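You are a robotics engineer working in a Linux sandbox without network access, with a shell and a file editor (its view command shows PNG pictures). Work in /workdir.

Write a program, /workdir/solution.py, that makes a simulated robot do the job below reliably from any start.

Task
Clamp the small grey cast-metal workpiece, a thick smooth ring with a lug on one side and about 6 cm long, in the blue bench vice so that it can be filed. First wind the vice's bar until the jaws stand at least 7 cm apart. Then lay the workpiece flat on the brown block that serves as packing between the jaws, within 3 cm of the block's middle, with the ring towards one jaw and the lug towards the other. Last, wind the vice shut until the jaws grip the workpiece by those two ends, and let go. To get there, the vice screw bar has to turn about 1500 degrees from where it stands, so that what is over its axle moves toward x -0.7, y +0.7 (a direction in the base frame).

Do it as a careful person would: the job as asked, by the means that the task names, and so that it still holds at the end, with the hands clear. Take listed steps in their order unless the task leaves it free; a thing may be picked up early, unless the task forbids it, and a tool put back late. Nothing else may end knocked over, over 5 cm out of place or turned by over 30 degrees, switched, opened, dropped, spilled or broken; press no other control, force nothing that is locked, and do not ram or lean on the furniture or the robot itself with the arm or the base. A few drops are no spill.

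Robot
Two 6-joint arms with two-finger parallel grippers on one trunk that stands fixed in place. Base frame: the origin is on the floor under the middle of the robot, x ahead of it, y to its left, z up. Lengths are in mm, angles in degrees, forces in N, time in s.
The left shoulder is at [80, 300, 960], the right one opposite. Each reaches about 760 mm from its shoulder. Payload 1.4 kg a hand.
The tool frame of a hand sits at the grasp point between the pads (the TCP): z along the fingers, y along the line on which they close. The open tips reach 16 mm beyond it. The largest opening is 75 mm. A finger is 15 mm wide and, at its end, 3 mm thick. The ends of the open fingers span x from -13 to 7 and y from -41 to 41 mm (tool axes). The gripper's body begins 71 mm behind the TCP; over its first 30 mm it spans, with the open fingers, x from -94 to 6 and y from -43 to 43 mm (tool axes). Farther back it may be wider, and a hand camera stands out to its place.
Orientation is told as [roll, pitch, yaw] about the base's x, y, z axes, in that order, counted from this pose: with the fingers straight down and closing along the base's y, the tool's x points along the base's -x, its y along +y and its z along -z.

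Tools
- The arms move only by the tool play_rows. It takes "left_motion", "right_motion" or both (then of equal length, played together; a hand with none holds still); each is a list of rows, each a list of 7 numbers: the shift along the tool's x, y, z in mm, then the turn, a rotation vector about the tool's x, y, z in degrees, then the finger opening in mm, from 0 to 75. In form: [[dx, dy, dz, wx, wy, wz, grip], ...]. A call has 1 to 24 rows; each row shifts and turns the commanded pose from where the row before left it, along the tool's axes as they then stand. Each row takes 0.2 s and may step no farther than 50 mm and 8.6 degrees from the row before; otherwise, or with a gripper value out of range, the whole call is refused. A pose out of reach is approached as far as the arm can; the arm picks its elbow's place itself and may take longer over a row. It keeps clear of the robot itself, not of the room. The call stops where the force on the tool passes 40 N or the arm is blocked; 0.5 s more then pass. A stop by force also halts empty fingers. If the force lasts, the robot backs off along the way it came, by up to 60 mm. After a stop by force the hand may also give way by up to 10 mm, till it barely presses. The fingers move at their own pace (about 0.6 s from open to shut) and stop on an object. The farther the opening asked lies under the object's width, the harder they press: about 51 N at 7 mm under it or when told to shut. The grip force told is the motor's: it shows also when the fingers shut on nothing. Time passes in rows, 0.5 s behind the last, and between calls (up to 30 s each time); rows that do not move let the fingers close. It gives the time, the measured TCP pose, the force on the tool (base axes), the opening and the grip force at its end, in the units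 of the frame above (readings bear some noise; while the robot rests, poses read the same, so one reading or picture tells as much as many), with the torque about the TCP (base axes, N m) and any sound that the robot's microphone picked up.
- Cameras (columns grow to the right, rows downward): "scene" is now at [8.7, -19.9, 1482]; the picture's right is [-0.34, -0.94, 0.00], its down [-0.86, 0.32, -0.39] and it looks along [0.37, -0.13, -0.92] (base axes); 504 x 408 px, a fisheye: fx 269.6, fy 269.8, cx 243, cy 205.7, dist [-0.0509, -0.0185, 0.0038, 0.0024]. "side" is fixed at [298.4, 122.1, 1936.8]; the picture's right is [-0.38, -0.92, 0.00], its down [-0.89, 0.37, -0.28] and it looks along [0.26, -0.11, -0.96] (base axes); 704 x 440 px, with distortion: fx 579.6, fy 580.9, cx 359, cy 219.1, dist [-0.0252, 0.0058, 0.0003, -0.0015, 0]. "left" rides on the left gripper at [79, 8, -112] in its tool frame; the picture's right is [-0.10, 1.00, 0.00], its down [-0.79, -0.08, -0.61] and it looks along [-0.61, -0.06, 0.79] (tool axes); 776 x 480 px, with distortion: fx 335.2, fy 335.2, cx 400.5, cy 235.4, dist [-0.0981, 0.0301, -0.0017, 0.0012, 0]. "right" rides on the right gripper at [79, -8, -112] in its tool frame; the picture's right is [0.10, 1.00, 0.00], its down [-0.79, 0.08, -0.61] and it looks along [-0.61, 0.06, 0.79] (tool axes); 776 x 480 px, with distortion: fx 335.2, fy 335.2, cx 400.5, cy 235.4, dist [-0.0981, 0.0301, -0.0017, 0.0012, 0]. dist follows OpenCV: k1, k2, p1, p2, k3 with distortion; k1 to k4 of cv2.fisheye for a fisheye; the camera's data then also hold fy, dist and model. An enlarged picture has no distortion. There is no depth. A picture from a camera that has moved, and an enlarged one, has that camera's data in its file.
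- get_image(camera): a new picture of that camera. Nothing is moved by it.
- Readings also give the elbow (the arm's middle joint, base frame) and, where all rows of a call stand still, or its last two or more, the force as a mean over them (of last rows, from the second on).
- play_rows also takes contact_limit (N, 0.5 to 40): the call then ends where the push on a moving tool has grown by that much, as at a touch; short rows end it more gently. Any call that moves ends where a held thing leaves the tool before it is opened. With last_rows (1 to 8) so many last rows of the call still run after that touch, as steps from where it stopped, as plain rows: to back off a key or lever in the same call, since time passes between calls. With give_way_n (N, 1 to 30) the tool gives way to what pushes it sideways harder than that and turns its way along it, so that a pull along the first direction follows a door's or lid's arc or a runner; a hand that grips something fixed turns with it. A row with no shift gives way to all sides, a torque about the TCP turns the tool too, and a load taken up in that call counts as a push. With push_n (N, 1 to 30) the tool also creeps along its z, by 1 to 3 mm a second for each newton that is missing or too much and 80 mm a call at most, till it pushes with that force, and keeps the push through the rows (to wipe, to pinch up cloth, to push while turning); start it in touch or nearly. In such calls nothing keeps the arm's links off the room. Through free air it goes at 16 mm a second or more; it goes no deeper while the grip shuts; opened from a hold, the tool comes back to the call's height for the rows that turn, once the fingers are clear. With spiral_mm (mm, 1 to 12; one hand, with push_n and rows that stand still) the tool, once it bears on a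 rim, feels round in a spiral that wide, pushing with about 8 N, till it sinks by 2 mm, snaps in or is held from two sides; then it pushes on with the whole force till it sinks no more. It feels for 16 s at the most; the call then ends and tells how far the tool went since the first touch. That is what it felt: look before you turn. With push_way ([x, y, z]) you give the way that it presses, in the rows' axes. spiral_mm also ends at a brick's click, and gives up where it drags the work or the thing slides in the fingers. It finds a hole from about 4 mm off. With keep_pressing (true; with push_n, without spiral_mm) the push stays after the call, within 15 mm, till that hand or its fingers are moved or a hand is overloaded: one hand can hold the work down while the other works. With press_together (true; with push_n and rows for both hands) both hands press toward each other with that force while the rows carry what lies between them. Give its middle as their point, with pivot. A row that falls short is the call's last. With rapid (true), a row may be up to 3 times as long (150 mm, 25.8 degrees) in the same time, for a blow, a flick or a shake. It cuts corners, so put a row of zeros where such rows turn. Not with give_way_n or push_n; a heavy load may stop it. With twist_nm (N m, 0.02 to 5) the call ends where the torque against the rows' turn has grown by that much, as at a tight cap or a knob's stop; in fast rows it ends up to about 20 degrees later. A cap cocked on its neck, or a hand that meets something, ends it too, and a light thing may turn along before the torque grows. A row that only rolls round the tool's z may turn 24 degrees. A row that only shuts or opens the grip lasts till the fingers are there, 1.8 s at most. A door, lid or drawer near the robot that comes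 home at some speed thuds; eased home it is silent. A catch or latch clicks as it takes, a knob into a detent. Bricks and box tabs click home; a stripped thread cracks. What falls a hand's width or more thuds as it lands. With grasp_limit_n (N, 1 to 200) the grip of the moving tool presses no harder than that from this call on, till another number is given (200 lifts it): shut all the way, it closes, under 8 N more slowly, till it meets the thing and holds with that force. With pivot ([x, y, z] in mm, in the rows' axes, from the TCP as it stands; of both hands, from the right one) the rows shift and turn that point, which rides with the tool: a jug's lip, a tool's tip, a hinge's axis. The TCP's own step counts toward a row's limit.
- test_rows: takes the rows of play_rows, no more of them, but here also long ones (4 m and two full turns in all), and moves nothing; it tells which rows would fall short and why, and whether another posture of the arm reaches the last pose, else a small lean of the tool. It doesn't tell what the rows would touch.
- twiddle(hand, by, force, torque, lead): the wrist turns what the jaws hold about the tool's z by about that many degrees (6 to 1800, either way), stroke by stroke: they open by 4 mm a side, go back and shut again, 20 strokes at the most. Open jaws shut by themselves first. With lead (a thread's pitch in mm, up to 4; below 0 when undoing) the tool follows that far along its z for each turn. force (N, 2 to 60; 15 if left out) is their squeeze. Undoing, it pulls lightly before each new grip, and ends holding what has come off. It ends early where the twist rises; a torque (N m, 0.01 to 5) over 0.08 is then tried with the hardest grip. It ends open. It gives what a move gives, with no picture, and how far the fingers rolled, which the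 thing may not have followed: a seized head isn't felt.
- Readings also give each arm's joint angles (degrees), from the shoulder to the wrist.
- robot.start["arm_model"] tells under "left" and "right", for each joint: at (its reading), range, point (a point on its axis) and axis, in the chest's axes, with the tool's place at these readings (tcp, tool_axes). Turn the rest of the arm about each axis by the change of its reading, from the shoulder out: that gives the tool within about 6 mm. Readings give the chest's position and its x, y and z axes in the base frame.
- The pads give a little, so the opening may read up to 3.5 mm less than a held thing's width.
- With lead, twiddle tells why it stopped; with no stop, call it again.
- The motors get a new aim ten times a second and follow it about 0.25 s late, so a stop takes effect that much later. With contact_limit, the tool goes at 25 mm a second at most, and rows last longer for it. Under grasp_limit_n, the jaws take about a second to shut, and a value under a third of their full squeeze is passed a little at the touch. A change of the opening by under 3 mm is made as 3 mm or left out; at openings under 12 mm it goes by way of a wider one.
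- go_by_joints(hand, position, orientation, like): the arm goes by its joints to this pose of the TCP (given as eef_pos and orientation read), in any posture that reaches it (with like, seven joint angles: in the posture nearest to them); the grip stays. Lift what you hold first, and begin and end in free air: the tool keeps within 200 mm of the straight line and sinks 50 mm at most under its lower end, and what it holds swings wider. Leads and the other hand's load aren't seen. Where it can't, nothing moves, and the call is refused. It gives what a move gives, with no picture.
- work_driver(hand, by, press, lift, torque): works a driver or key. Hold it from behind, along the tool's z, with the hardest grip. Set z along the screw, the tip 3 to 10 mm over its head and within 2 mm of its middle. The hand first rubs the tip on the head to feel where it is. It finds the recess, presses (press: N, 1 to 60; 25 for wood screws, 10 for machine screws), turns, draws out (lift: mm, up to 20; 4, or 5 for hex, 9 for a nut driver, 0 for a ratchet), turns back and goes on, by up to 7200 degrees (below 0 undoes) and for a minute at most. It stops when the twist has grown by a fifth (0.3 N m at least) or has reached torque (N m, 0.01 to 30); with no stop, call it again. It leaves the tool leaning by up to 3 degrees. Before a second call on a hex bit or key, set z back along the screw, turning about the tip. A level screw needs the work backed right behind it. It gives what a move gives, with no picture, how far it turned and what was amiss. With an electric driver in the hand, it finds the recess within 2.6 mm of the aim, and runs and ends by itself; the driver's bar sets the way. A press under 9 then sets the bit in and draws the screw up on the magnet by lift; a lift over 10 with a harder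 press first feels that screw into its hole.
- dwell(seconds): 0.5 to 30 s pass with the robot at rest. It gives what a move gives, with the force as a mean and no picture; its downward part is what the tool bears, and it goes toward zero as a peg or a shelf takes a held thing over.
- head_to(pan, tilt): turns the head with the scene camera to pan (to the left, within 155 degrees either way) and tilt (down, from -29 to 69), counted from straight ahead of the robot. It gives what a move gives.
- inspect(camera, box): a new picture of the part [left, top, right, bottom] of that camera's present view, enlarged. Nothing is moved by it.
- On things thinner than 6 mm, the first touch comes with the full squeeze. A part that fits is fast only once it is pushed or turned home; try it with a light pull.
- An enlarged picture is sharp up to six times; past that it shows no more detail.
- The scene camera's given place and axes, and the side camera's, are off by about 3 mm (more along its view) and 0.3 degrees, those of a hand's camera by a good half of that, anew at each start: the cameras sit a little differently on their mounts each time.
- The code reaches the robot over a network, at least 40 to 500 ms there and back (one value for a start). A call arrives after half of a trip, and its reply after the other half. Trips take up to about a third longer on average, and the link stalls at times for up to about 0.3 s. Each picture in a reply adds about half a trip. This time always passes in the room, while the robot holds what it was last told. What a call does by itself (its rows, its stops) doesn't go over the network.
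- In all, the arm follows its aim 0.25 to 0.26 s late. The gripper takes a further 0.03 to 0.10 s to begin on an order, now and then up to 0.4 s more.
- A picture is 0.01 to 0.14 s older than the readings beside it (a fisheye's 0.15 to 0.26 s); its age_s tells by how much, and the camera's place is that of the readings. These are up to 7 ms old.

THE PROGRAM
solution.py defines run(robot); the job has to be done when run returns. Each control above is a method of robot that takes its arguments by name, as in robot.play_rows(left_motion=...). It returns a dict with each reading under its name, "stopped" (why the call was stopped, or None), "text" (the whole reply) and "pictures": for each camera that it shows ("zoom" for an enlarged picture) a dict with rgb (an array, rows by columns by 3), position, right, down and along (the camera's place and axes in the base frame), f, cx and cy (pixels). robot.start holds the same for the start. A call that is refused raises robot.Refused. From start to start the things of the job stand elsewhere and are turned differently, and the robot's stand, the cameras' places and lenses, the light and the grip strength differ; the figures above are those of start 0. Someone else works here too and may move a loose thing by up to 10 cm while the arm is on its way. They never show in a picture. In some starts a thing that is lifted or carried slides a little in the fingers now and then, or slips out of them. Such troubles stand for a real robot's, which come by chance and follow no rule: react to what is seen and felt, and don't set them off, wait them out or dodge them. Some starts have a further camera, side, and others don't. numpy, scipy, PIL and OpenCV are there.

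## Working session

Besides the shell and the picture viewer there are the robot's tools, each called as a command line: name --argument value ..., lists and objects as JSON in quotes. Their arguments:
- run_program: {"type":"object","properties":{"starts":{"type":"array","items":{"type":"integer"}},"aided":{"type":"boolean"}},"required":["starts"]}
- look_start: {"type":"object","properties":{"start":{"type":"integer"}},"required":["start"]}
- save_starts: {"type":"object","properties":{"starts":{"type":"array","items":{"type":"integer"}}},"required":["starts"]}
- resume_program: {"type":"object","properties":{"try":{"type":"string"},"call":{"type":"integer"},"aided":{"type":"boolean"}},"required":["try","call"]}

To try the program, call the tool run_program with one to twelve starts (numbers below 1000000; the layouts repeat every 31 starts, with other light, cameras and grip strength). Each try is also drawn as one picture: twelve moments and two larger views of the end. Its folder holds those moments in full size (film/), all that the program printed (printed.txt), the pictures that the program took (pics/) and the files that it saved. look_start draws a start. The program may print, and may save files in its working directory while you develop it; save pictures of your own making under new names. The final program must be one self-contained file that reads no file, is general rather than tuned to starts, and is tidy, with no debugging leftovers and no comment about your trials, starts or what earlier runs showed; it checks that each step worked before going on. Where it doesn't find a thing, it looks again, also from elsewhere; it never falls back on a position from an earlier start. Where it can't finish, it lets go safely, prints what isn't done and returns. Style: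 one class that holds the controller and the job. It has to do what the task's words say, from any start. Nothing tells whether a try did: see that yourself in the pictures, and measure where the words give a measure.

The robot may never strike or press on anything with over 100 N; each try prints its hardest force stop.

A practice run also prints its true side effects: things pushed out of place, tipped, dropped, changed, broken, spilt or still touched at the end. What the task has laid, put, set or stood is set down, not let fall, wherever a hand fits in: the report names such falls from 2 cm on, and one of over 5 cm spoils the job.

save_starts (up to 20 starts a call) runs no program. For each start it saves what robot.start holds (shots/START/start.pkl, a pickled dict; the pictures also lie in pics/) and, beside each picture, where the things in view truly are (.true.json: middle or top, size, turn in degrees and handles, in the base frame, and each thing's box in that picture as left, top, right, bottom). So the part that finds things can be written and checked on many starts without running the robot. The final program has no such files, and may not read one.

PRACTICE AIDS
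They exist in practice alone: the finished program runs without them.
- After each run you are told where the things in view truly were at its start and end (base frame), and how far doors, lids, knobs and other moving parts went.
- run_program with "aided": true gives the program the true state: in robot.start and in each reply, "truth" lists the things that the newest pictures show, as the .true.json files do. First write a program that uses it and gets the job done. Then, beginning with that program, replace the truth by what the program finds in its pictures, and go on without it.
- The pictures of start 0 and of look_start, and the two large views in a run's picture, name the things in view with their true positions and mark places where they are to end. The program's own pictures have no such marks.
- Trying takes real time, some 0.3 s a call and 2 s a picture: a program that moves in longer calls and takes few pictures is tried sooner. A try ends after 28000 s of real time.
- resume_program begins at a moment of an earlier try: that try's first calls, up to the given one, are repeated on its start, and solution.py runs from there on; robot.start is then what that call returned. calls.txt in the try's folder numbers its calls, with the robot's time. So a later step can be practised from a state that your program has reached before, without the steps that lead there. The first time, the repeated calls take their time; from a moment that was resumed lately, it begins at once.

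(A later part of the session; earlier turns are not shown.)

```bash
cd /workdir && wc dev/core.py dev/job.py && cat dev/core.py
```

```text
  638  3865 31403 dev/core.py
  323  1941 18358 dev/job.py
  961  5806 49761 total
"""Clamp the cast ring in the bench vice: wind open, lay the ring on the block, wind shut.

Lengths are in mm and angles in degrees. Planning is done in the vice frame: its origin lies on
the bench top under the middle of the fixed jaw's face, x runs along the screw away from the bar,
and z is up. The workpiece frame lies under the middle of the ring, with x towards the lug.
"""
import heapq
import itertools

import cv2
import numpy as np
from scipy.spatial import ConvexHull
from scipy.spatial.transform import Rotation

HANDS = ("left", "right")
MIRROR = {"left": -1.0, "right": 1.0}

# The arm. Joints: turn, shoulder, elbow, wrist pitch, wrist swing, roll (the same for both sides).
SHOULDER_OUT, UPPER_ARM, FOREARM, WRIST, ELBOW_STRAIGHT = 20.0, 264.0, 252.2, 74.0, 13.75
WRIST_TO_TCP = np.array([44.0, 0.0, 166.4])
JOINT_LOW = np.array([-140.0, -88.0, ELBOW_STRAIGHT + 6, -88.0, -88.0, -118.0])
JOINT_HIGH = np.array([140.0, 118.0, 175.0, 88.0, 88.0, 118.0])
PARKED = np.array([0.0, -30.0, 105.0, 70.0, 0.0, 0.0])
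OPEN = 75.0

# The vice and the workpiece.
DEGREES_PER_MM = 60.0
AXLE_HEIGHT, BAR_OUT, BAR_HALF, BAR_RADIUS = 46.0, 74.5, 85.0, 4.7
BLOCK_MIDDLE, BLOCK_TOP = np.array([-25.0, 0.0]), 92.0
BENCH_EDGE = -12.0
RING_RADIUS, HOLE_RADIUS, RING_HEIGHT = 17.0, 11.0, 18.0
EAR_END, LUG_END = -21.0, 41.0

# Winding: the place on the shut fingers that pushes the bar, its circle, and the stand before it.
CRANK_POINT, CRANK_RADIUS, CRANK_STANDOFF = np.array([-3.0, 0.0, 3.0]), 58.0, 45.0


# ---------------------------------------------------------------------------------- geometry

def turn(vector):
    return Rotation.from_rotvec(np.array(vector, float), degrees=True).as_matrix()


def turn_about(axis, angle):
    return turn(np.multiply.outer(angle, np.eye(3)[axis]).reshape(-1, 3)).reshape(*np.shape(angle), 3, 3)


def rotation_vector(matrix):
    return Rotation.from_matrix(matrix).as_rotvec(degrees=True)


def frame(rotation=np.eye(3), position=(0.0, 0.0, 0.0)):
    """One pose matrix, or a stack of them."""
    stack = np.broadcast_shapes(np.shape(rotation)[:-2], np.shape(position)[:-1])
    pose = np.zeros((*stack, 4, 4))
    pose[..., :3, :3], pose[..., :3, 3], pose[..., 3, 3] = rotation, position, 1.0
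    return pose


def shift(vector):
    return frame(position=vector)


def small_move(six):
    return frame(turn(six[3:6]), six[:3])


def six_of(pose):
    return np.concatenate([pose[..., :3, 3], rotation_vector(pose[..., :3, :3])], axis=-1)


def inverse(pose):
    return np.linalg.inv(pose)


def apply(pose, points):
    return np.asarray(points, float) @ np.swapaxes(pose[..., :3, :3], -1, -2) + pose[..., None, :3, 3]


def unit(vectors):
    return vectors / (np.linalg.norm(vectors, axis=-1, keepdims=True) + 1e-12)


def wrap(angle, period=360.0):
    return (angle + period / 2) % period - period / 2


def heading(vector):
    return np.degrees(np.arctan2(vector[..., 1], vector[..., 0]))


def direction(angle):
    angle = np.radians(angle)
    return np.stack([np.cos(angle), np.sin(angle), 0 * angle], axis=-1)


def flat_pose(x, y, z, yaw):
    return frame(turn_about(2, yaw), (x, y, z))


def hand_turn(azimuth, tilt, roll=0.0):
    """Fingers leaning by tilt from straight down towards azimuth, then rolled about themselves."""
    return turn_about(2, azimuth) @ turn_about(1, 180.0 - np.asarray(tilt)) @ turn_about(2, roll)


def straight(start, end, step=12.0):
    """Poses along a straight line, without the first."""
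    way, spin = end[:3, 3] - start[:3, 3], rotation_vector(end[:3, :3] @ start[:3, :3].T)
    count = int(max(np.linalg.norm(way) / step, np.linalg.norm(spin) / 4.0)) + 1
    part = np.arange(1, count + 1)[:, None] / count
    return frame(turn(part * spin) @ start[:3, :3], start[:3, 3] + part * way)


# -------------------------------------------------------------------------------- kinematics

def arm_points(joints):
    """Elbow, wrist pitch axis and wrist centre, from the arm's mount."""
    outward = direction(joints[..., 0])
    point, points = SHOULDER_OUT * outward, []
    leans = np.cumsum(joints[..., 1:4], axis=-1) - [0.0, ELBOW_STRAIGHT, 0.0]
    for k, length in enumerate((UPPER_ARM, FOREARM, WRIST)):
        lean = np.radians(leans[..., k, None])
        point = point + length * (np.sin(lean) * outward + np.cos(lean) * [0.0, 0.0, 1.0])
        points.append(point)
    return points


def forward(joints):
    """The tool's pose from the arm's mount."""
    rotation = (turn_about(2, joints[..., 0]) @ turn_about(1, joints[..., 1:4].sum(-1))
                @ turn_about(0, joints[..., 4]) @ turn_about(2, joints[..., 5]))
    return frame(rotation, arm_points(joints)[2] + rotation @ WRIST_TO_TCP)


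def backward(pose):
    """Joints for a tool pose from the arm's mount; out of reach gives a straight elbow."""
    wrist = pose[..., :3, 3] - pose[..., :3, :3] @ WRIST_TO_TCP
    azimuth = heading(wrist)
    rest = turn_about(2, -azimuth) @ pose[..., :3, :3]
    pitch = np.arctan2(rest[..., 0, 2], rest[..., 2, 2]) % (2 * np.pi)
    out = np.hypot(wrist[..., 0], wrist[..., 1]) - SHOULDER_OUT - WRIST * np.sin(pitch)
    up = wrist[..., 2] - WRIST * np.cos(pitch)
    bend = np.arccos(np.clip((out**2 + up**2 - UPPER_ARM**2 - FOREARM**2) / (2 * UPPER_ARM * FOREARM), -1, 1))
    shoulder = np.arctan2(out, up) - np.arctan2(FOREARM * np.sin(bend), UPPER_ARM + FOREARM * np.cos(bend))
    elbow = bend + np.radians(ELBOW_STRAIGHT)
    swing = -np.arcsin(np.clip(rest[..., 1, 2], -1, 1))
    roll = np.arctan2(rest[..., 1, 0], rest[..., 1, 1])
    return np.degrees(np.stack([np.radians(azimuth), shoulder, elbow, pitch - shoulder - elbow, swing, roll], -1))


def joint_room(joints):
    """How far the tightest joint is from its end; negative where the pose can't be taken."""
    return np.minimum(joints - JOINT_LOW, JOINT_HIGH - joints).min(-1)


# ------------------------------------------------------------------------------------ shapes

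def corners(*spans):
    return np.array(list(itertools.product(*spans)), float)


def circle(radius, count):
    return radius * direction((np.arange(count) + 0.5) * 360.0 / count)


def extruded(profile, half_width):
    return np.array([(x, side * half_width, z) for x, z in profile for side in (-1, 1)], float)


def cylinder(radius, low, high, x=0.0, count=24):
    return np.vstack([circle(radius, count) + (x, 0.0, z) for z in (low, high)])


def solid(points, stuff, part, rounding=0.0):
    """A convex piece: the hull of the points, grown by the rounding."""
    hull = ConvexHull(points)
    faces = hull.equations
    edges = [(*np.delete(simplex, k), f, g)
             for f, (simplex, neighbours) in enumerate(zip(hull.simplices, hull.neighbors))
             for k, g in enumerate(neighbours) if f < g and faces[f, :3] @ faces[g, :3] < 0.9999]
    planes = np.unique(faces.round(5), axis=0) - [0.0, 0.0, 0.0, rounding]
    return dict(points=points, faces=faces, planes=planes, edges=np.array(edges),
                stuff=stuff, part=part, rounding=rounding)


def placed(pieces, pose):
    back = inverse(pose)
    return [dict(piece, points=apply(pose, piece["points"]), faces=piece["faces"] @ back,
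                 planes=piece["planes"] @ back) for piece in pieces]


def vice_halves():
    """The fixed half with the block, and the moving half as it stands with the jaws shut."""
    plate = corners((0, 8.2), (-70.5, 70.5), (99, 125))
    jaw = corners((10.7, 23.5), (-68.3, 68.3), (101.3, 123.8))
    rim = circle(18.5, 16)
    rim = rim + np.c_[np.where(rim[:, 0] > 0, 100.9, 13.1), np.sign(rim[:, 1]) * 63.8, np.zeros(16)]
    fixed = [solid(plate, "steel", "vice"), solid(jaw, "blue", "vice", 2.5),
             solid(corners((13.4, 112.7), (-37.2, 37.2), (5, 66.6)), "blue", "vice", 2.5),
             solid(extruded([(13.4, 64), (48, 64), (36.1, 123.6), (13.4, 123.6)], 37.2), "blue", "vice", 2.5),
             solid(np.vstack([rim + (0, 0, 2.5), rim + (0, 0, 11.5)]), "blue", "vice", 2.5),
             solid(corners((-53, 3), (-52, 52), (65, 89)), "cork", "block", 3.0)]
    hub = cylinder(14.5, 56, 85, count=16)[:, ::-1] + (0, 0, AXLE_HEIGHT)
    lower = extruded([(11.1, 33.5), (53.4, 33.5), (53.4, 69.2), (39.7, 95.7), (11.1, 95.7)], 34.7)
    upper = extruded([(11.1, 90.7), (39.7, 95.7), (32.3, 123.2), (11.1, 123.2)], 34.7)
    moving = [solid(points * (-1, 1, 1), stuff, "jaw", rounding) for points, stuff, rounding in (
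        (plate, "steel", 0.0), (jaw, "blue", 2.5), (lower, "blue", 2.5), (upper, "blue", 2.5),
        (hub, "steel", 0.0), (corners((-90, 12), (-17, 17), (30, 62)), "steel", 0.0))]
    return fixed, moving


FIXED_HALF, MOVING_HALF = vice_halves()
BAR = [solid(corners((-0.1, 0.1), (-0.1, 0.1), (5 - BAR_HALF, BAR_HALF - 5)), "steel", "bar", BAR_RADIUS)]
BENCH = [solid(corners((BENCH_EDGE, 900), (-190, 1500), (-900, 0)), "wood", "bench")]
WORKPIECE = [solid(cylinder(RING_RADIUS - 0.6, 0.6, RING_HEIGHT - 0.8), "cast", "ring", 0.7),
             solid(corners((15, 31), (-4.5, 4.5), (0.6, 7.4)), "cast", "lug", 0.6),
             solid(cylinder(5.5, 0.6, 11.6, x=35.0, count=12), "cast", "lug", 0.6),
             solid(corners((EAR_END + 0.6, -15), (-5, 5), (1, 17)), "cast", "ears", 0.6)]


def hub_at(gap):
    return np.array([-gap - BAR_OUT, 0.0, AXLE_HEIGHT])


def vice_pieces(gap, bar=None):
    """The vice at this opening; the bar's angle counts from upright towards +y, which opens."""
    pieces = FIXED_HALF + placed(MOVING_HALF, shift((-gap, 0.0, 0.0)))
    return pieces if bar is None else pieces + placed(BAR, frame(turn_about(0, -bar), hub_at(gap)))


def distance_to(pieces, points):
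    """Distance of each point from the nearest piece: negative inside, on the safe side at corners."""
    columns = np.ascontiguousarray(points.reshape(-1, 3).T, np.float32)
    nearest = np.full(columns.shape[1], 1e3, np.float32)
    for piece in pieces:
        planes = piece["planes"].astype(np.float32)
        np.minimum(nearest, (planes[:, :3] @ columns + planes[:, 3:]).max(0), out=nearest)
    return nearest.reshape(points.shape[:-1])


def finger_section(z):
    """Back edge (tool x) and thickness of a finger at this tool z."""
    return np.interp(-z, (-16, -4, 16, 31, 44), (-5, -15, -32, -55, -93)), 3.0 + (16.0 - z) / 3.0


def hand_balls(hand, opening):
    """The hand as balls in the tool frame: x, y, z, radius."""
    balls = []
    for z in (16, 10, 4, -4, -12, -21, -31, -44, -56):
        back, thickness = finger_section(z)
        for x in np.linspace(back, 6.5, 2 + int(-back / 18)):
            balls += [(x, side * (opening / 2 + y), z, 0) for side in (-1, 1) for y in (0, thickness)]
    balls += [(*point, 0) for point in corners((-94, -60, -27, 7), (-43, -14, 14, 43), (-62, -88))]
    balls += [(-44, 0, -105, 32), (-44, 0, -135, 32), (-44, 0, -166, 60), (-88, 0, -100, 18)]
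    balls += [(x, 0, -123, 7) for x in (5, 25, 45, 62)] + [(85.5, -8 * MIRROR[hand], -120.5, 14)]
    return np.array(balls, float)


def hand_hulls(opening):
    """Point sets whose hulls cover the fingers and the gripper's body, in the tool frame."""
    hulls = [corners((-95, 8), (-44, 44), (-92, -56))]
    for side, levels in itertools.product((-1, 1), ((16, -16), (-16, -31), (-31, -44, -66))):
        hulls.append(np.vstack([corners((finger_section(z)[0], 7),
                                        side * (opening / 2 + np.array([0, finger_section(z)[1]])), (z,))
                                for z in levels]))
    return hulls


# ------------------------------------------------------------------------------------ vision

def camera_pose(picture):
    left, _, right = np.linalg.svd(np.array([picture["right"], picture["down"], picture["along"]]).T)
    return frame(left @ right, picture["position"])


def project(picture, points):
    """Pixels of points given in the camera's frame."""
    depth = np.maximum(points[..., 2], 1.0)
    x, y = points[..., 0] / depth, points[..., 1] / depth
    square, k = x * x + y * y, picture.get("dist")
    if picture.get("model") == "fisheye":
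        angle = np.arctan(np.sqrt(square))
        scale = angle * np.polyval([*k[3::-1], 1.0], angle**2) / np.sqrt(square + 1e-12)
        x, y = x * scale, y * scale
    elif k is not None:
        square = np.minimum(square, 4.0)
        scale = np.polyval([k[4], k[1], k[0], 1.0], square)
        x, y = (x * scale + 2 * k[2] * x * y + k[3] * (square + 2 * x * x),
                y * scale + k[2] * (square + 2 * y * y) + 2 * k[3] * x * y)
    return np.stack([picture["f"] * x + picture["cx"], picture.get("fy", picture["f"]) * y + picture["cy"]], -1)


def sample(image, pixels):
    pixels = pixels.astype(np.float32)
    return cv2.remap(image, pixels[..., 0], pixels[..., 1], cv2.INTER_LINEAR, borderMode=cv2.BORDER_REPLICATE)


def view_of(picture):
    """The picture with its layers: relative blueness and brightness, then both as they are."""
    rgb = cv2.GaussianBlur(picture["rgb"].astype(np.float32), (0, 0), 0.8)
    light, blue = rgb.sum(2) + 30.0, rgb[..., 2] - rgb[..., 0]
    layers = np.dstack([blue / light, 0.15 * np.log(light), blue, light]).astype(np.float32)
    return dict(picture, layers=layers, hidden=np.zeros(light.shape, np.uint8))


def hide(view, hulls, margin):
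    """Mark what lies behind these point sets (camera frame) as not to be looked at."""
    cover = np.zeros_like(view["hidden"])
    for hull in hulls:
        if hull[:, 2].min() > 5:
            cv2.fillConvexPoly(cover, cv2.convexHull(project(view, hull).astype(np.int32)), 1)
    size = 2 * int(margin * view["f"]) + 1
    view["hidden"] |= cv2.dilate(cover, np.ones((size, size), np.uint8))


def in_sight(view, points):
    pixels = project(view, points)
    size = np.array(view["hidden"].shape[::-1])
    inside = (points[..., 2] > 20) & (pixels > 3).all(-1) & (pixels < size - 4).all(-1)
    pixels = np.clip(pixels, 0, size - 1).astype(int)
    return inside & (view["hidden"][pixels[..., 1], pixels[..., 0]] == 0)


def first_hit(pieces, eye, points):
< truncated lines 337-380 >
...   sign = np.sign(blueness[owners] - blueness[outer])
    edges = dict(point=points, normal=normals * sign[:, None], layer=np.zeros(len(points), int),
                 part=np.array([piece["part"] for piece in pieces])[owners])
    return pick(edges, (inner == owners) & (depth > -3 - rounding) & (sign != 0))


def workpiece_edges(pose, eye, others=()):
    """The workpiece's outline, and the rims of its bright top faces with normals to the darker side."""
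    own = placed(WORKPIECE, pose)
    pieces = own + list(others)
    edges = outline(pieces, eye, 1.5)
    sets = [pick(edges, np.isin(edges["part"], ("ring", "lug", "ears")))]
    for part, x, z, radius, sense in (("ring", 0, 17.6, HOLE_RADIUS, -1), ("ring", 0, 17.2, RING_RADIUS, 1),
                                      ("lug", 35, 11.8, 2.6, -1), ("lug", 35, 11.4, 6.0, 1)):
        spokes = circle(1.0, int(4 * radius))
        points = apply(pose, spokes * radius + (x, 0, z))
        normals = sense * spokes @ pose[:3, :3].T
        sight = unit(points - eye)
        keep = first_hit(pieces, eye, points + pose[:3, 2] * 1.2)[0] > -1.0
        if sense > 0:
            keep &= ((normals * sight).sum(1) < -0.1) & (np.abs(spokes[:, 0]) < 0.93)
        across = unit(np.cross(np.cross(pose[:3, 2], normals), sight))
        across *= np.sign((across * normals).sum(1))[:, None]
        sets.append(pick(dict(point=points, normal=across, layer=np.ones(len(points), int),
                              part=np.full(len(points), part)), keep))
    return joined(*sets)


def seen_from(view, camera, edges):
    """The edges that the view shows, with their pixels and their normals in the picture."""
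    back = inverse(camera)
    edges = pick(edges, in_sight(view, apply(back, edges["point"])))
    pixels = project(view, apply(back, edges["point"]))
    beside = project(view, apply(back, edges["point"] + 0.2 * edges["normal"]))
    return dict(edges, pixel=pixels, across=unit(beside - pixels))


def slopes(view, blur):
    """For both layers, the way downhill at each pixel, nearly of length one on a clear edge."""
    smooth = cv2.GaussianBlur(view["layers"][..., :2], (0, 0), blur)
    slope = -np.stack(np.gradient(smooth, axis=(1, 0)), -1)
    slope /= np.linalg.norm(slope, axis=-1, keepdims=True) + 0.012 / blur
    return slope.reshape(*smooth.shape[:2], 4).astype(np.float32)


def agreement(field, edges, offsets):
    """How well the picture's slopes agree with the edges when these are moved by each pixel offset."""
    weights = (np.eye(2)[edges["layer"]][:, :, None] * edges["across"][:, None]).reshape(-1, 4)
    scores = [np.einsum("onk,nk->o", sample(field, edges["pixel"] + some[:, None]), weights)
              for some in np.array_split(offsets, len(offsets) // 4000 + 1)]
    return np.concatenate(scores) / len(weights)


def pixel_grid(reach, step):
    span = np.arange(-int(reach / step), int(reach / step) + 1) * step
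    return corners(span, span)


def fit_edges(view, edges, model, spread, reaches):
    """Least-squares fit of model(x), the edges' points in the camera's frame, to the picture.

    x starts at zero with the covariance spread; reaches are the search widths in pixels. Gives
    x, the information matrix of the picture alone, and for each edge point whether it was found.
    """
    prior = np.linalg.inv(spread)
    x, rows = np.zeros(len(prior)), np.arange(len(edges["layer"]))
    for reach in reaches:
        points = model(x)
        pixels, pixel_size = project(view, points), np.median(points[:, 2]) / view["f"]
        steps = np.arange(-reach - 1.5, reach + 1.6, 0.5)
        profile = sample(view["layers"], pixels[:, None] + steps[:, None] * edges["across"][:, None])
        drop, steps = profile[:, :-4] - profile[:, 4:], steps[2:-2]
        strength, plain = drop[rows, :, edges["layer"]], drop[rows, :, edges["layer"] + 2]
        best = np.argmax(strength * np.exp(-0.5 * (steps / reach) ** 2), axis=1)
        plain = plain * (np.abs(steps - steps[best][:, None]) <= 2.5)
        peak = np.maximum(plain - 0.5 * plain.max(1, keepdims=True), 0) + 1e-9
        offset = (peak * steps).sum(1) / peak.sum(1)
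        strength = strength[rows, best] * (plain.max(1) > 0)
        noise = np.hypot(0.7, 0.6 / pixel_size)
        weight = np.clip((strength - 0.003) / 0.015, 0, 1) / (1 + (3 * offset / reach) ** 2) / (3 * noise) ** 2
        slope = np.stack([((project(view, model(x + 1e-3 * axis)) - pixels) * edges["across"]).sum(1) / 1e-3
                          for axis in np.eye(len(x))], axis=1)
        information = slope.T @ (slope * weight[:, None])
        x = x + np.linalg.solve(information + prior, slope.T @ (weight * offset) - prior @ x)
    return x, information, (strength > 0.005) & (np.abs(offset) < 1.5 * noise)


def narrowing(widest, narrowest=2.5):
    return np.geomspace(max(widest, narrowest), narrowest, 6)


def variances(*sigmas):
    return np.diag(np.square(np.array(sigmas, float)))


def top_view(view, camera, middle, half, step, height):
    """The picture's layers laid out on a level square about the middle, and the points of that square."""
    span = np.arange(-half, half + 0.1, step)
    points = np.stack([*np.meshgrid(middle[0] + span, middle[1] + span), np.full((len(span),) * 2, height)], -1)
    local = apply(inverse(camera), points)
    return sample(view["layers"], project(view, local)), points, in_sight(view, local)


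def ray_through(view, pixel):
    """The unit ray of a pixel, in the camera's frame."""
    ray = np.array([0.0, 0.0, 1.0])
    for _ in range(30):
        ray[:2] += (pixel - project(view, 1e3 * ray)) / view["f"]
    return unit(ray)


def vice_candidates(view):
    """Pixels in the middle of brown patches that have strong blue on all sides, the best first."""
    rgb = cv2.GaussianBlur(view["rgb"].astype(np.float32), (0, 0), 0.7)
    red, green, blue = np.moveaxis(rgb, -1, 0)
    tint = view["layers"][..., 0] - np.median(view["layers"][..., 0])
    brown = ((tint < -0.06) & (green > 0.55 * red) & (green > 1.15 * blue)).astype(np.float32)
    strong_blue = (tint > 0.09).astype(np.float32)
    score = cv2.GaussianBlur(strong_blue, (0, 0), view["f"] / 25) * (0.03 + cv2.GaussianBlur(brown, (0, 0), view["f"] / 60))
    pixels = []
    while len(pixels) < 3 and score.max() > 0.002:
        pixels.append(np.array(cv2.minMaxLoc(score)[3], float))
        cv2.circle(score, tuple(int(value) for value in pixels[-1]), int(view["f"] / 8), 0.0, -1)
    return pixels


def fit_vice(view, camera, gap, bar, loose):
    """Refine the camera's pose in the vice frame and the jaws' opening; also gives the share of edges found."""
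    spread = variances(20, 20, 20, 0.4, 0.4, 8, 10) if loose else variances(1, 1, 1, 0.1, 0.1, 0.2, 4)
    for widest in (0.012 * view["f"], 4.0) if loose else (0.005 * view["f"], 3.0):
        edges = seen_from(view, camera, outline(vice_pieces(gap, bar), camera[:3, 3]))
        edges = pick(edges, edges["part"] != "bar")
        if len(edges["part"]) < 60:
            return camera, gap, 0.0
        slide = np.outer(edges["part"] == "jaw", (-1.0, 0.0, 0.0))
        back = inverse(camera)
        x, _, found = fit_edges(view, edges, lambda x: apply(back @ small_move(x), edges["point"] + x[6] * slide),
                                spread, narrowing(widest))
        camera, gap = inverse(small_move(x)) @ camera, gap + x[6]
    return camera, gap, found.mean()


def search_vice(view):
    """The vice near the middle of an enlarged picture: camera pose in its frame, opening, share of edges found."""
    camera = camera_pose(view)
    size = np.array(view["hidden"].shape[::-1])
    ray = camera[:3, :3] @ ray_through(view, size / 2)
    blur = view["f"] / 300
    field, offsets, guesses = slopes(view, blur), pixel_grid(0.2 * size[0], 1.5 * blur), []
    for yaw, height in itertools.product(heading(ray) + np.arange(-100, 101, 8), (760.0, 830.0, 900.0, 970.0)):
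        block = camera[:3, 3] + ray * (height + BLOCK_TOP - camera[2, 3]) / ray[2]
        vice = frame(turn_about(2, yaw), block) @ shift((-BLOCK_MIDDLE[0], 0.0, -BLOCK_TOP))
        local = inverse(vice) @ camera
        edges = seen_from(view, local, outline(vice_pieces(55.0), local[:3, 3], 7.0))
        if len(edges["part"]) > 40:
            scores = agreement(field, edges, offsets)
            depth = np.linalg.norm(block - camera[:3, 3]) * (ray @ camera[:3, 2])
            moved = np.append(offsets[scores.argmax()], 0.0) * depth / view["f"]
            guesses.append((scores.max(), local @ shift(-moved)))
    guesses.sort(key=lambda guess: -guess[0])
    fits = [fit_vice(view, local, 55.0, None, True) for _, local in guesses[:4]]
    camera, gap, _ = max(fits, key=lambda fit: fit[2], default=(camera, 55.0, 0.0))
    fits = [fit_vice(view, camera @ shift((0.0, down, 0.0)), gap + wider, None, True)
            for wider, down in itertools.product((-6.0, 0.0, 6.0, 14.0), (-3.0, 3.0))]
    return max(fits, key=lambda fit: fit[2])


def find_bar(view, camera, gap):
    """The bar's angle, and by how much it stands out from any other angle."""
    angles, eye, back = np.arange(0.0, 180.0, 1.5), camera[:3, 3], inverse(camera)
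    spokes = direction(90.0 - angles)[:, (2, 0, 1)]
    along = np.concatenate([np.arange(-76.0, -19, 3), np.arange(22.0, 77, 3)])
    middle = hub_at(gap) + along[:, None] * spokes[:, None]
    across = unit(np.cross(spokes[:, None], middle - eye))
    score = np.zeros(middle.shape[:2])
    for side in (-1, 1):
        inner, outer = (sample(view["layers"], project(view, apply(back, middle + across * side * offset)))
                        for offset in (BAR_RADIUS - 1.7, BAR_RADIUS + 1.7))
        step = np.linalg.norm((inner - outer)[..., :2], axis=-1)
        score += step / (step + 0.03)
    free = first_hit(vice_pieces(gap), eye, middle.reshape(-1, 3))[0].reshape(score.shape) > 0
    free &= in_sight(view, apply(back, middle))
    score = ((score * free).sum(1) + 8 * np.median(score)) / (free.sum(1) + 8)
    best = angles[score.argmax()]
    return best, score.max() - score[np.abs(wrap(angles - best, 180.0)) > 15].max()


def fit_hand_camera(view, camera, spread, pieces):
    """The hand camera's pose in the vice frame, the picture's information on it, and the share of edges found."""
    edges = outline(pieces, camera[:3, 3], 2.0)
    edges = pick(edges, np.isin(edges["part"], ("vice", "jaw", "block")))
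    sigma = np.sqrt(np.diag(spread))
    distance = np.linalg.norm(edges["point"] - camera[:3, 3], axis=1).mean()
    reach = np.clip(2.5 * view["f"] * (sigma[:2].max() / distance + np.radians(sigma[3:5].max())), 12, 70)
    blur = max(1.5, reach / 25)
    field, offsets, guesses = slopes(view, blur), pixel_grid(reach, blur), []
    for roll in (-6, -3, 0, 3, 6) if sigma[5] > 1.2 else (0,):
        rolled = camera @ frame(turn_about(2, roll))
        seen = seen_from(view, rolled, pick(edges, slice(None, None, 2)))
        if len(seen["part"]) > 25:
            scores, middle = agreement(field, seen, offsets), seen["pixel"].mean(0)
            swing = np.cross(ray_through(view, middle + offsets[scores.argmax()]), ray_through(view, middle))
            guesses.append((scores.max(), rolled @ frame(turn(np.degrees(swing)))))
    if not guesses:
        return camera, np.zeros((6, 6)), 0.0
    camera = max(guesses, key=lambda guess: guess[0])[1]
    for widest in (max(6.0, reach / 4), 5.0):
        edges = seen_from(view, camera, outline(pieces, camera[:3, 3], 2.0))
        edges = pick(edges, np.isin(edges["part"], ("vice", "jaw", "block")))
        if len(edges["part"]) < 50:
            return camera, np.zeros((6, 6)), 0.0
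        back = inverse(camera)
        x, information, found = fit_edges(view, edges, lambda x: apply(inverse(small_move(x)) @ back, edges["point"]),
                                          variances(15, 15, 15, 4, 4, 4), narrowing(widest))
        camera = camera @ small_move(x)
    return camera, information, found.mean()


def ring_candidates(view, camera, middle, half, floor, count):
    """The places on a level square where the picture looks most like the ring's top face."""
    step = 1.2
    layers, points, visible = top_view(view, camera, middle, half, step, floor + RING_HEIGHT)
    field = slopes(dict(layers=layers), 1.2) * visible[..., None]
    span = np.arange(-16, 17) * step
    spokes = np.dstack(np.meshgrid(span, span))
    radius = np.linalg.norm(spokes, axis=2)
    outer, inner = (np.exp(-0.5 * ((radius - rim) / step) ** 2) for rim in (RING_RADIUS, HOLE_RADIUS))
    kernel = np.dstack([unit(spokes) * outer[..., None], unit(spokes) * (0.6 * outer - 1.5 * inner)[..., None]])
    score = sum(cv2.filter2D(np.float32(field[..., k]), -1, np.float32(kernel[..., k])) for k in range(4))
    places = []
    for _ in range(count):
        column, row = cv2.minMaxLoc(score)[3]
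        places.append(points[row, column] - (0.0, 0.0, RING_HEIGHT))
        cv2.circle(score, (column, row), 14, -1e3, -1)
    return places


def fit_workpiece(view, camera, pose, spread, widest, others):
    """Refine the workpiece's place and yaw; also gives the share of the ring's and of the lug's edges found."""
    for reach in (widest, 3.0):
        edges = seen_from(view, camera, workpiece_edges(pose, camera[:3, 3], others))
        if (edges["part"] == "ring").sum() < 25:
            return pose, 0.0, 0.0
        own, onward = apply(inverse(pose), edges["point"]), inverse(camera) @ pose
        x, _, found = fit_edges(view, edges, lambda x: apply(onward @ flat_pose(*x), own), spread, narrowing(reach))
        pose = pose @ flat_pose(*x)
    ring = edges["part"] == "ring"
    return pose, found[ring].mean(), found[~ring].sum() / max((~ring).sum(), 20)


def search_workpiece(view, camera, place, others):
    """The workpiece lying flat with its ring near this place: its pose and the shares of edges found."""
    eye, field = camera[:3, 3], slopes(view, 1.3)
    edges = seen_from(view, camera, workpiece_edges(shift(place), eye, others))
    edges = pick(edges, edges["part"] == "ring")
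    if len(edges["part"]) < 25:
        return shift(place), 0.0, 0.0
    nearby = place + np.c_[pixel_grid(4.0, 0.5), np.zeros(17 * 17)]
    pixels = project(view, apply(inverse(camera), np.vstack([place, nearby])))
    place = nearby[agreement(field, edges, pixels[1:] - pixels[0]).argmax()]
    guesses = []
    for yaw in np.arange(0.0, 360.0, 6.0):
        pose = flat_pose(*place, yaw)
        edges = seen_from(view, camera, workpiece_edges(pose, eye, others))
        edges = pick(edges, edges["part"] != "ring")
        count = len(edges["part"])
        if count:
            guesses.append((agreement(field, edges, pixel_grid(1.0, 1.0)).max() * count / (count + 25), pose))
    guesses.sort(key=lambda guess: -guess[0])
    fits = [fit_workpiece(view, camera, pose, variances(3, 3, 0.01, 6), 4.0, others) for _, pose in guesses[:3]]
    return max(fits, key=lambda fit: fit[1] + fit[2], default=(shift(place), 0.0, 0.0))
```

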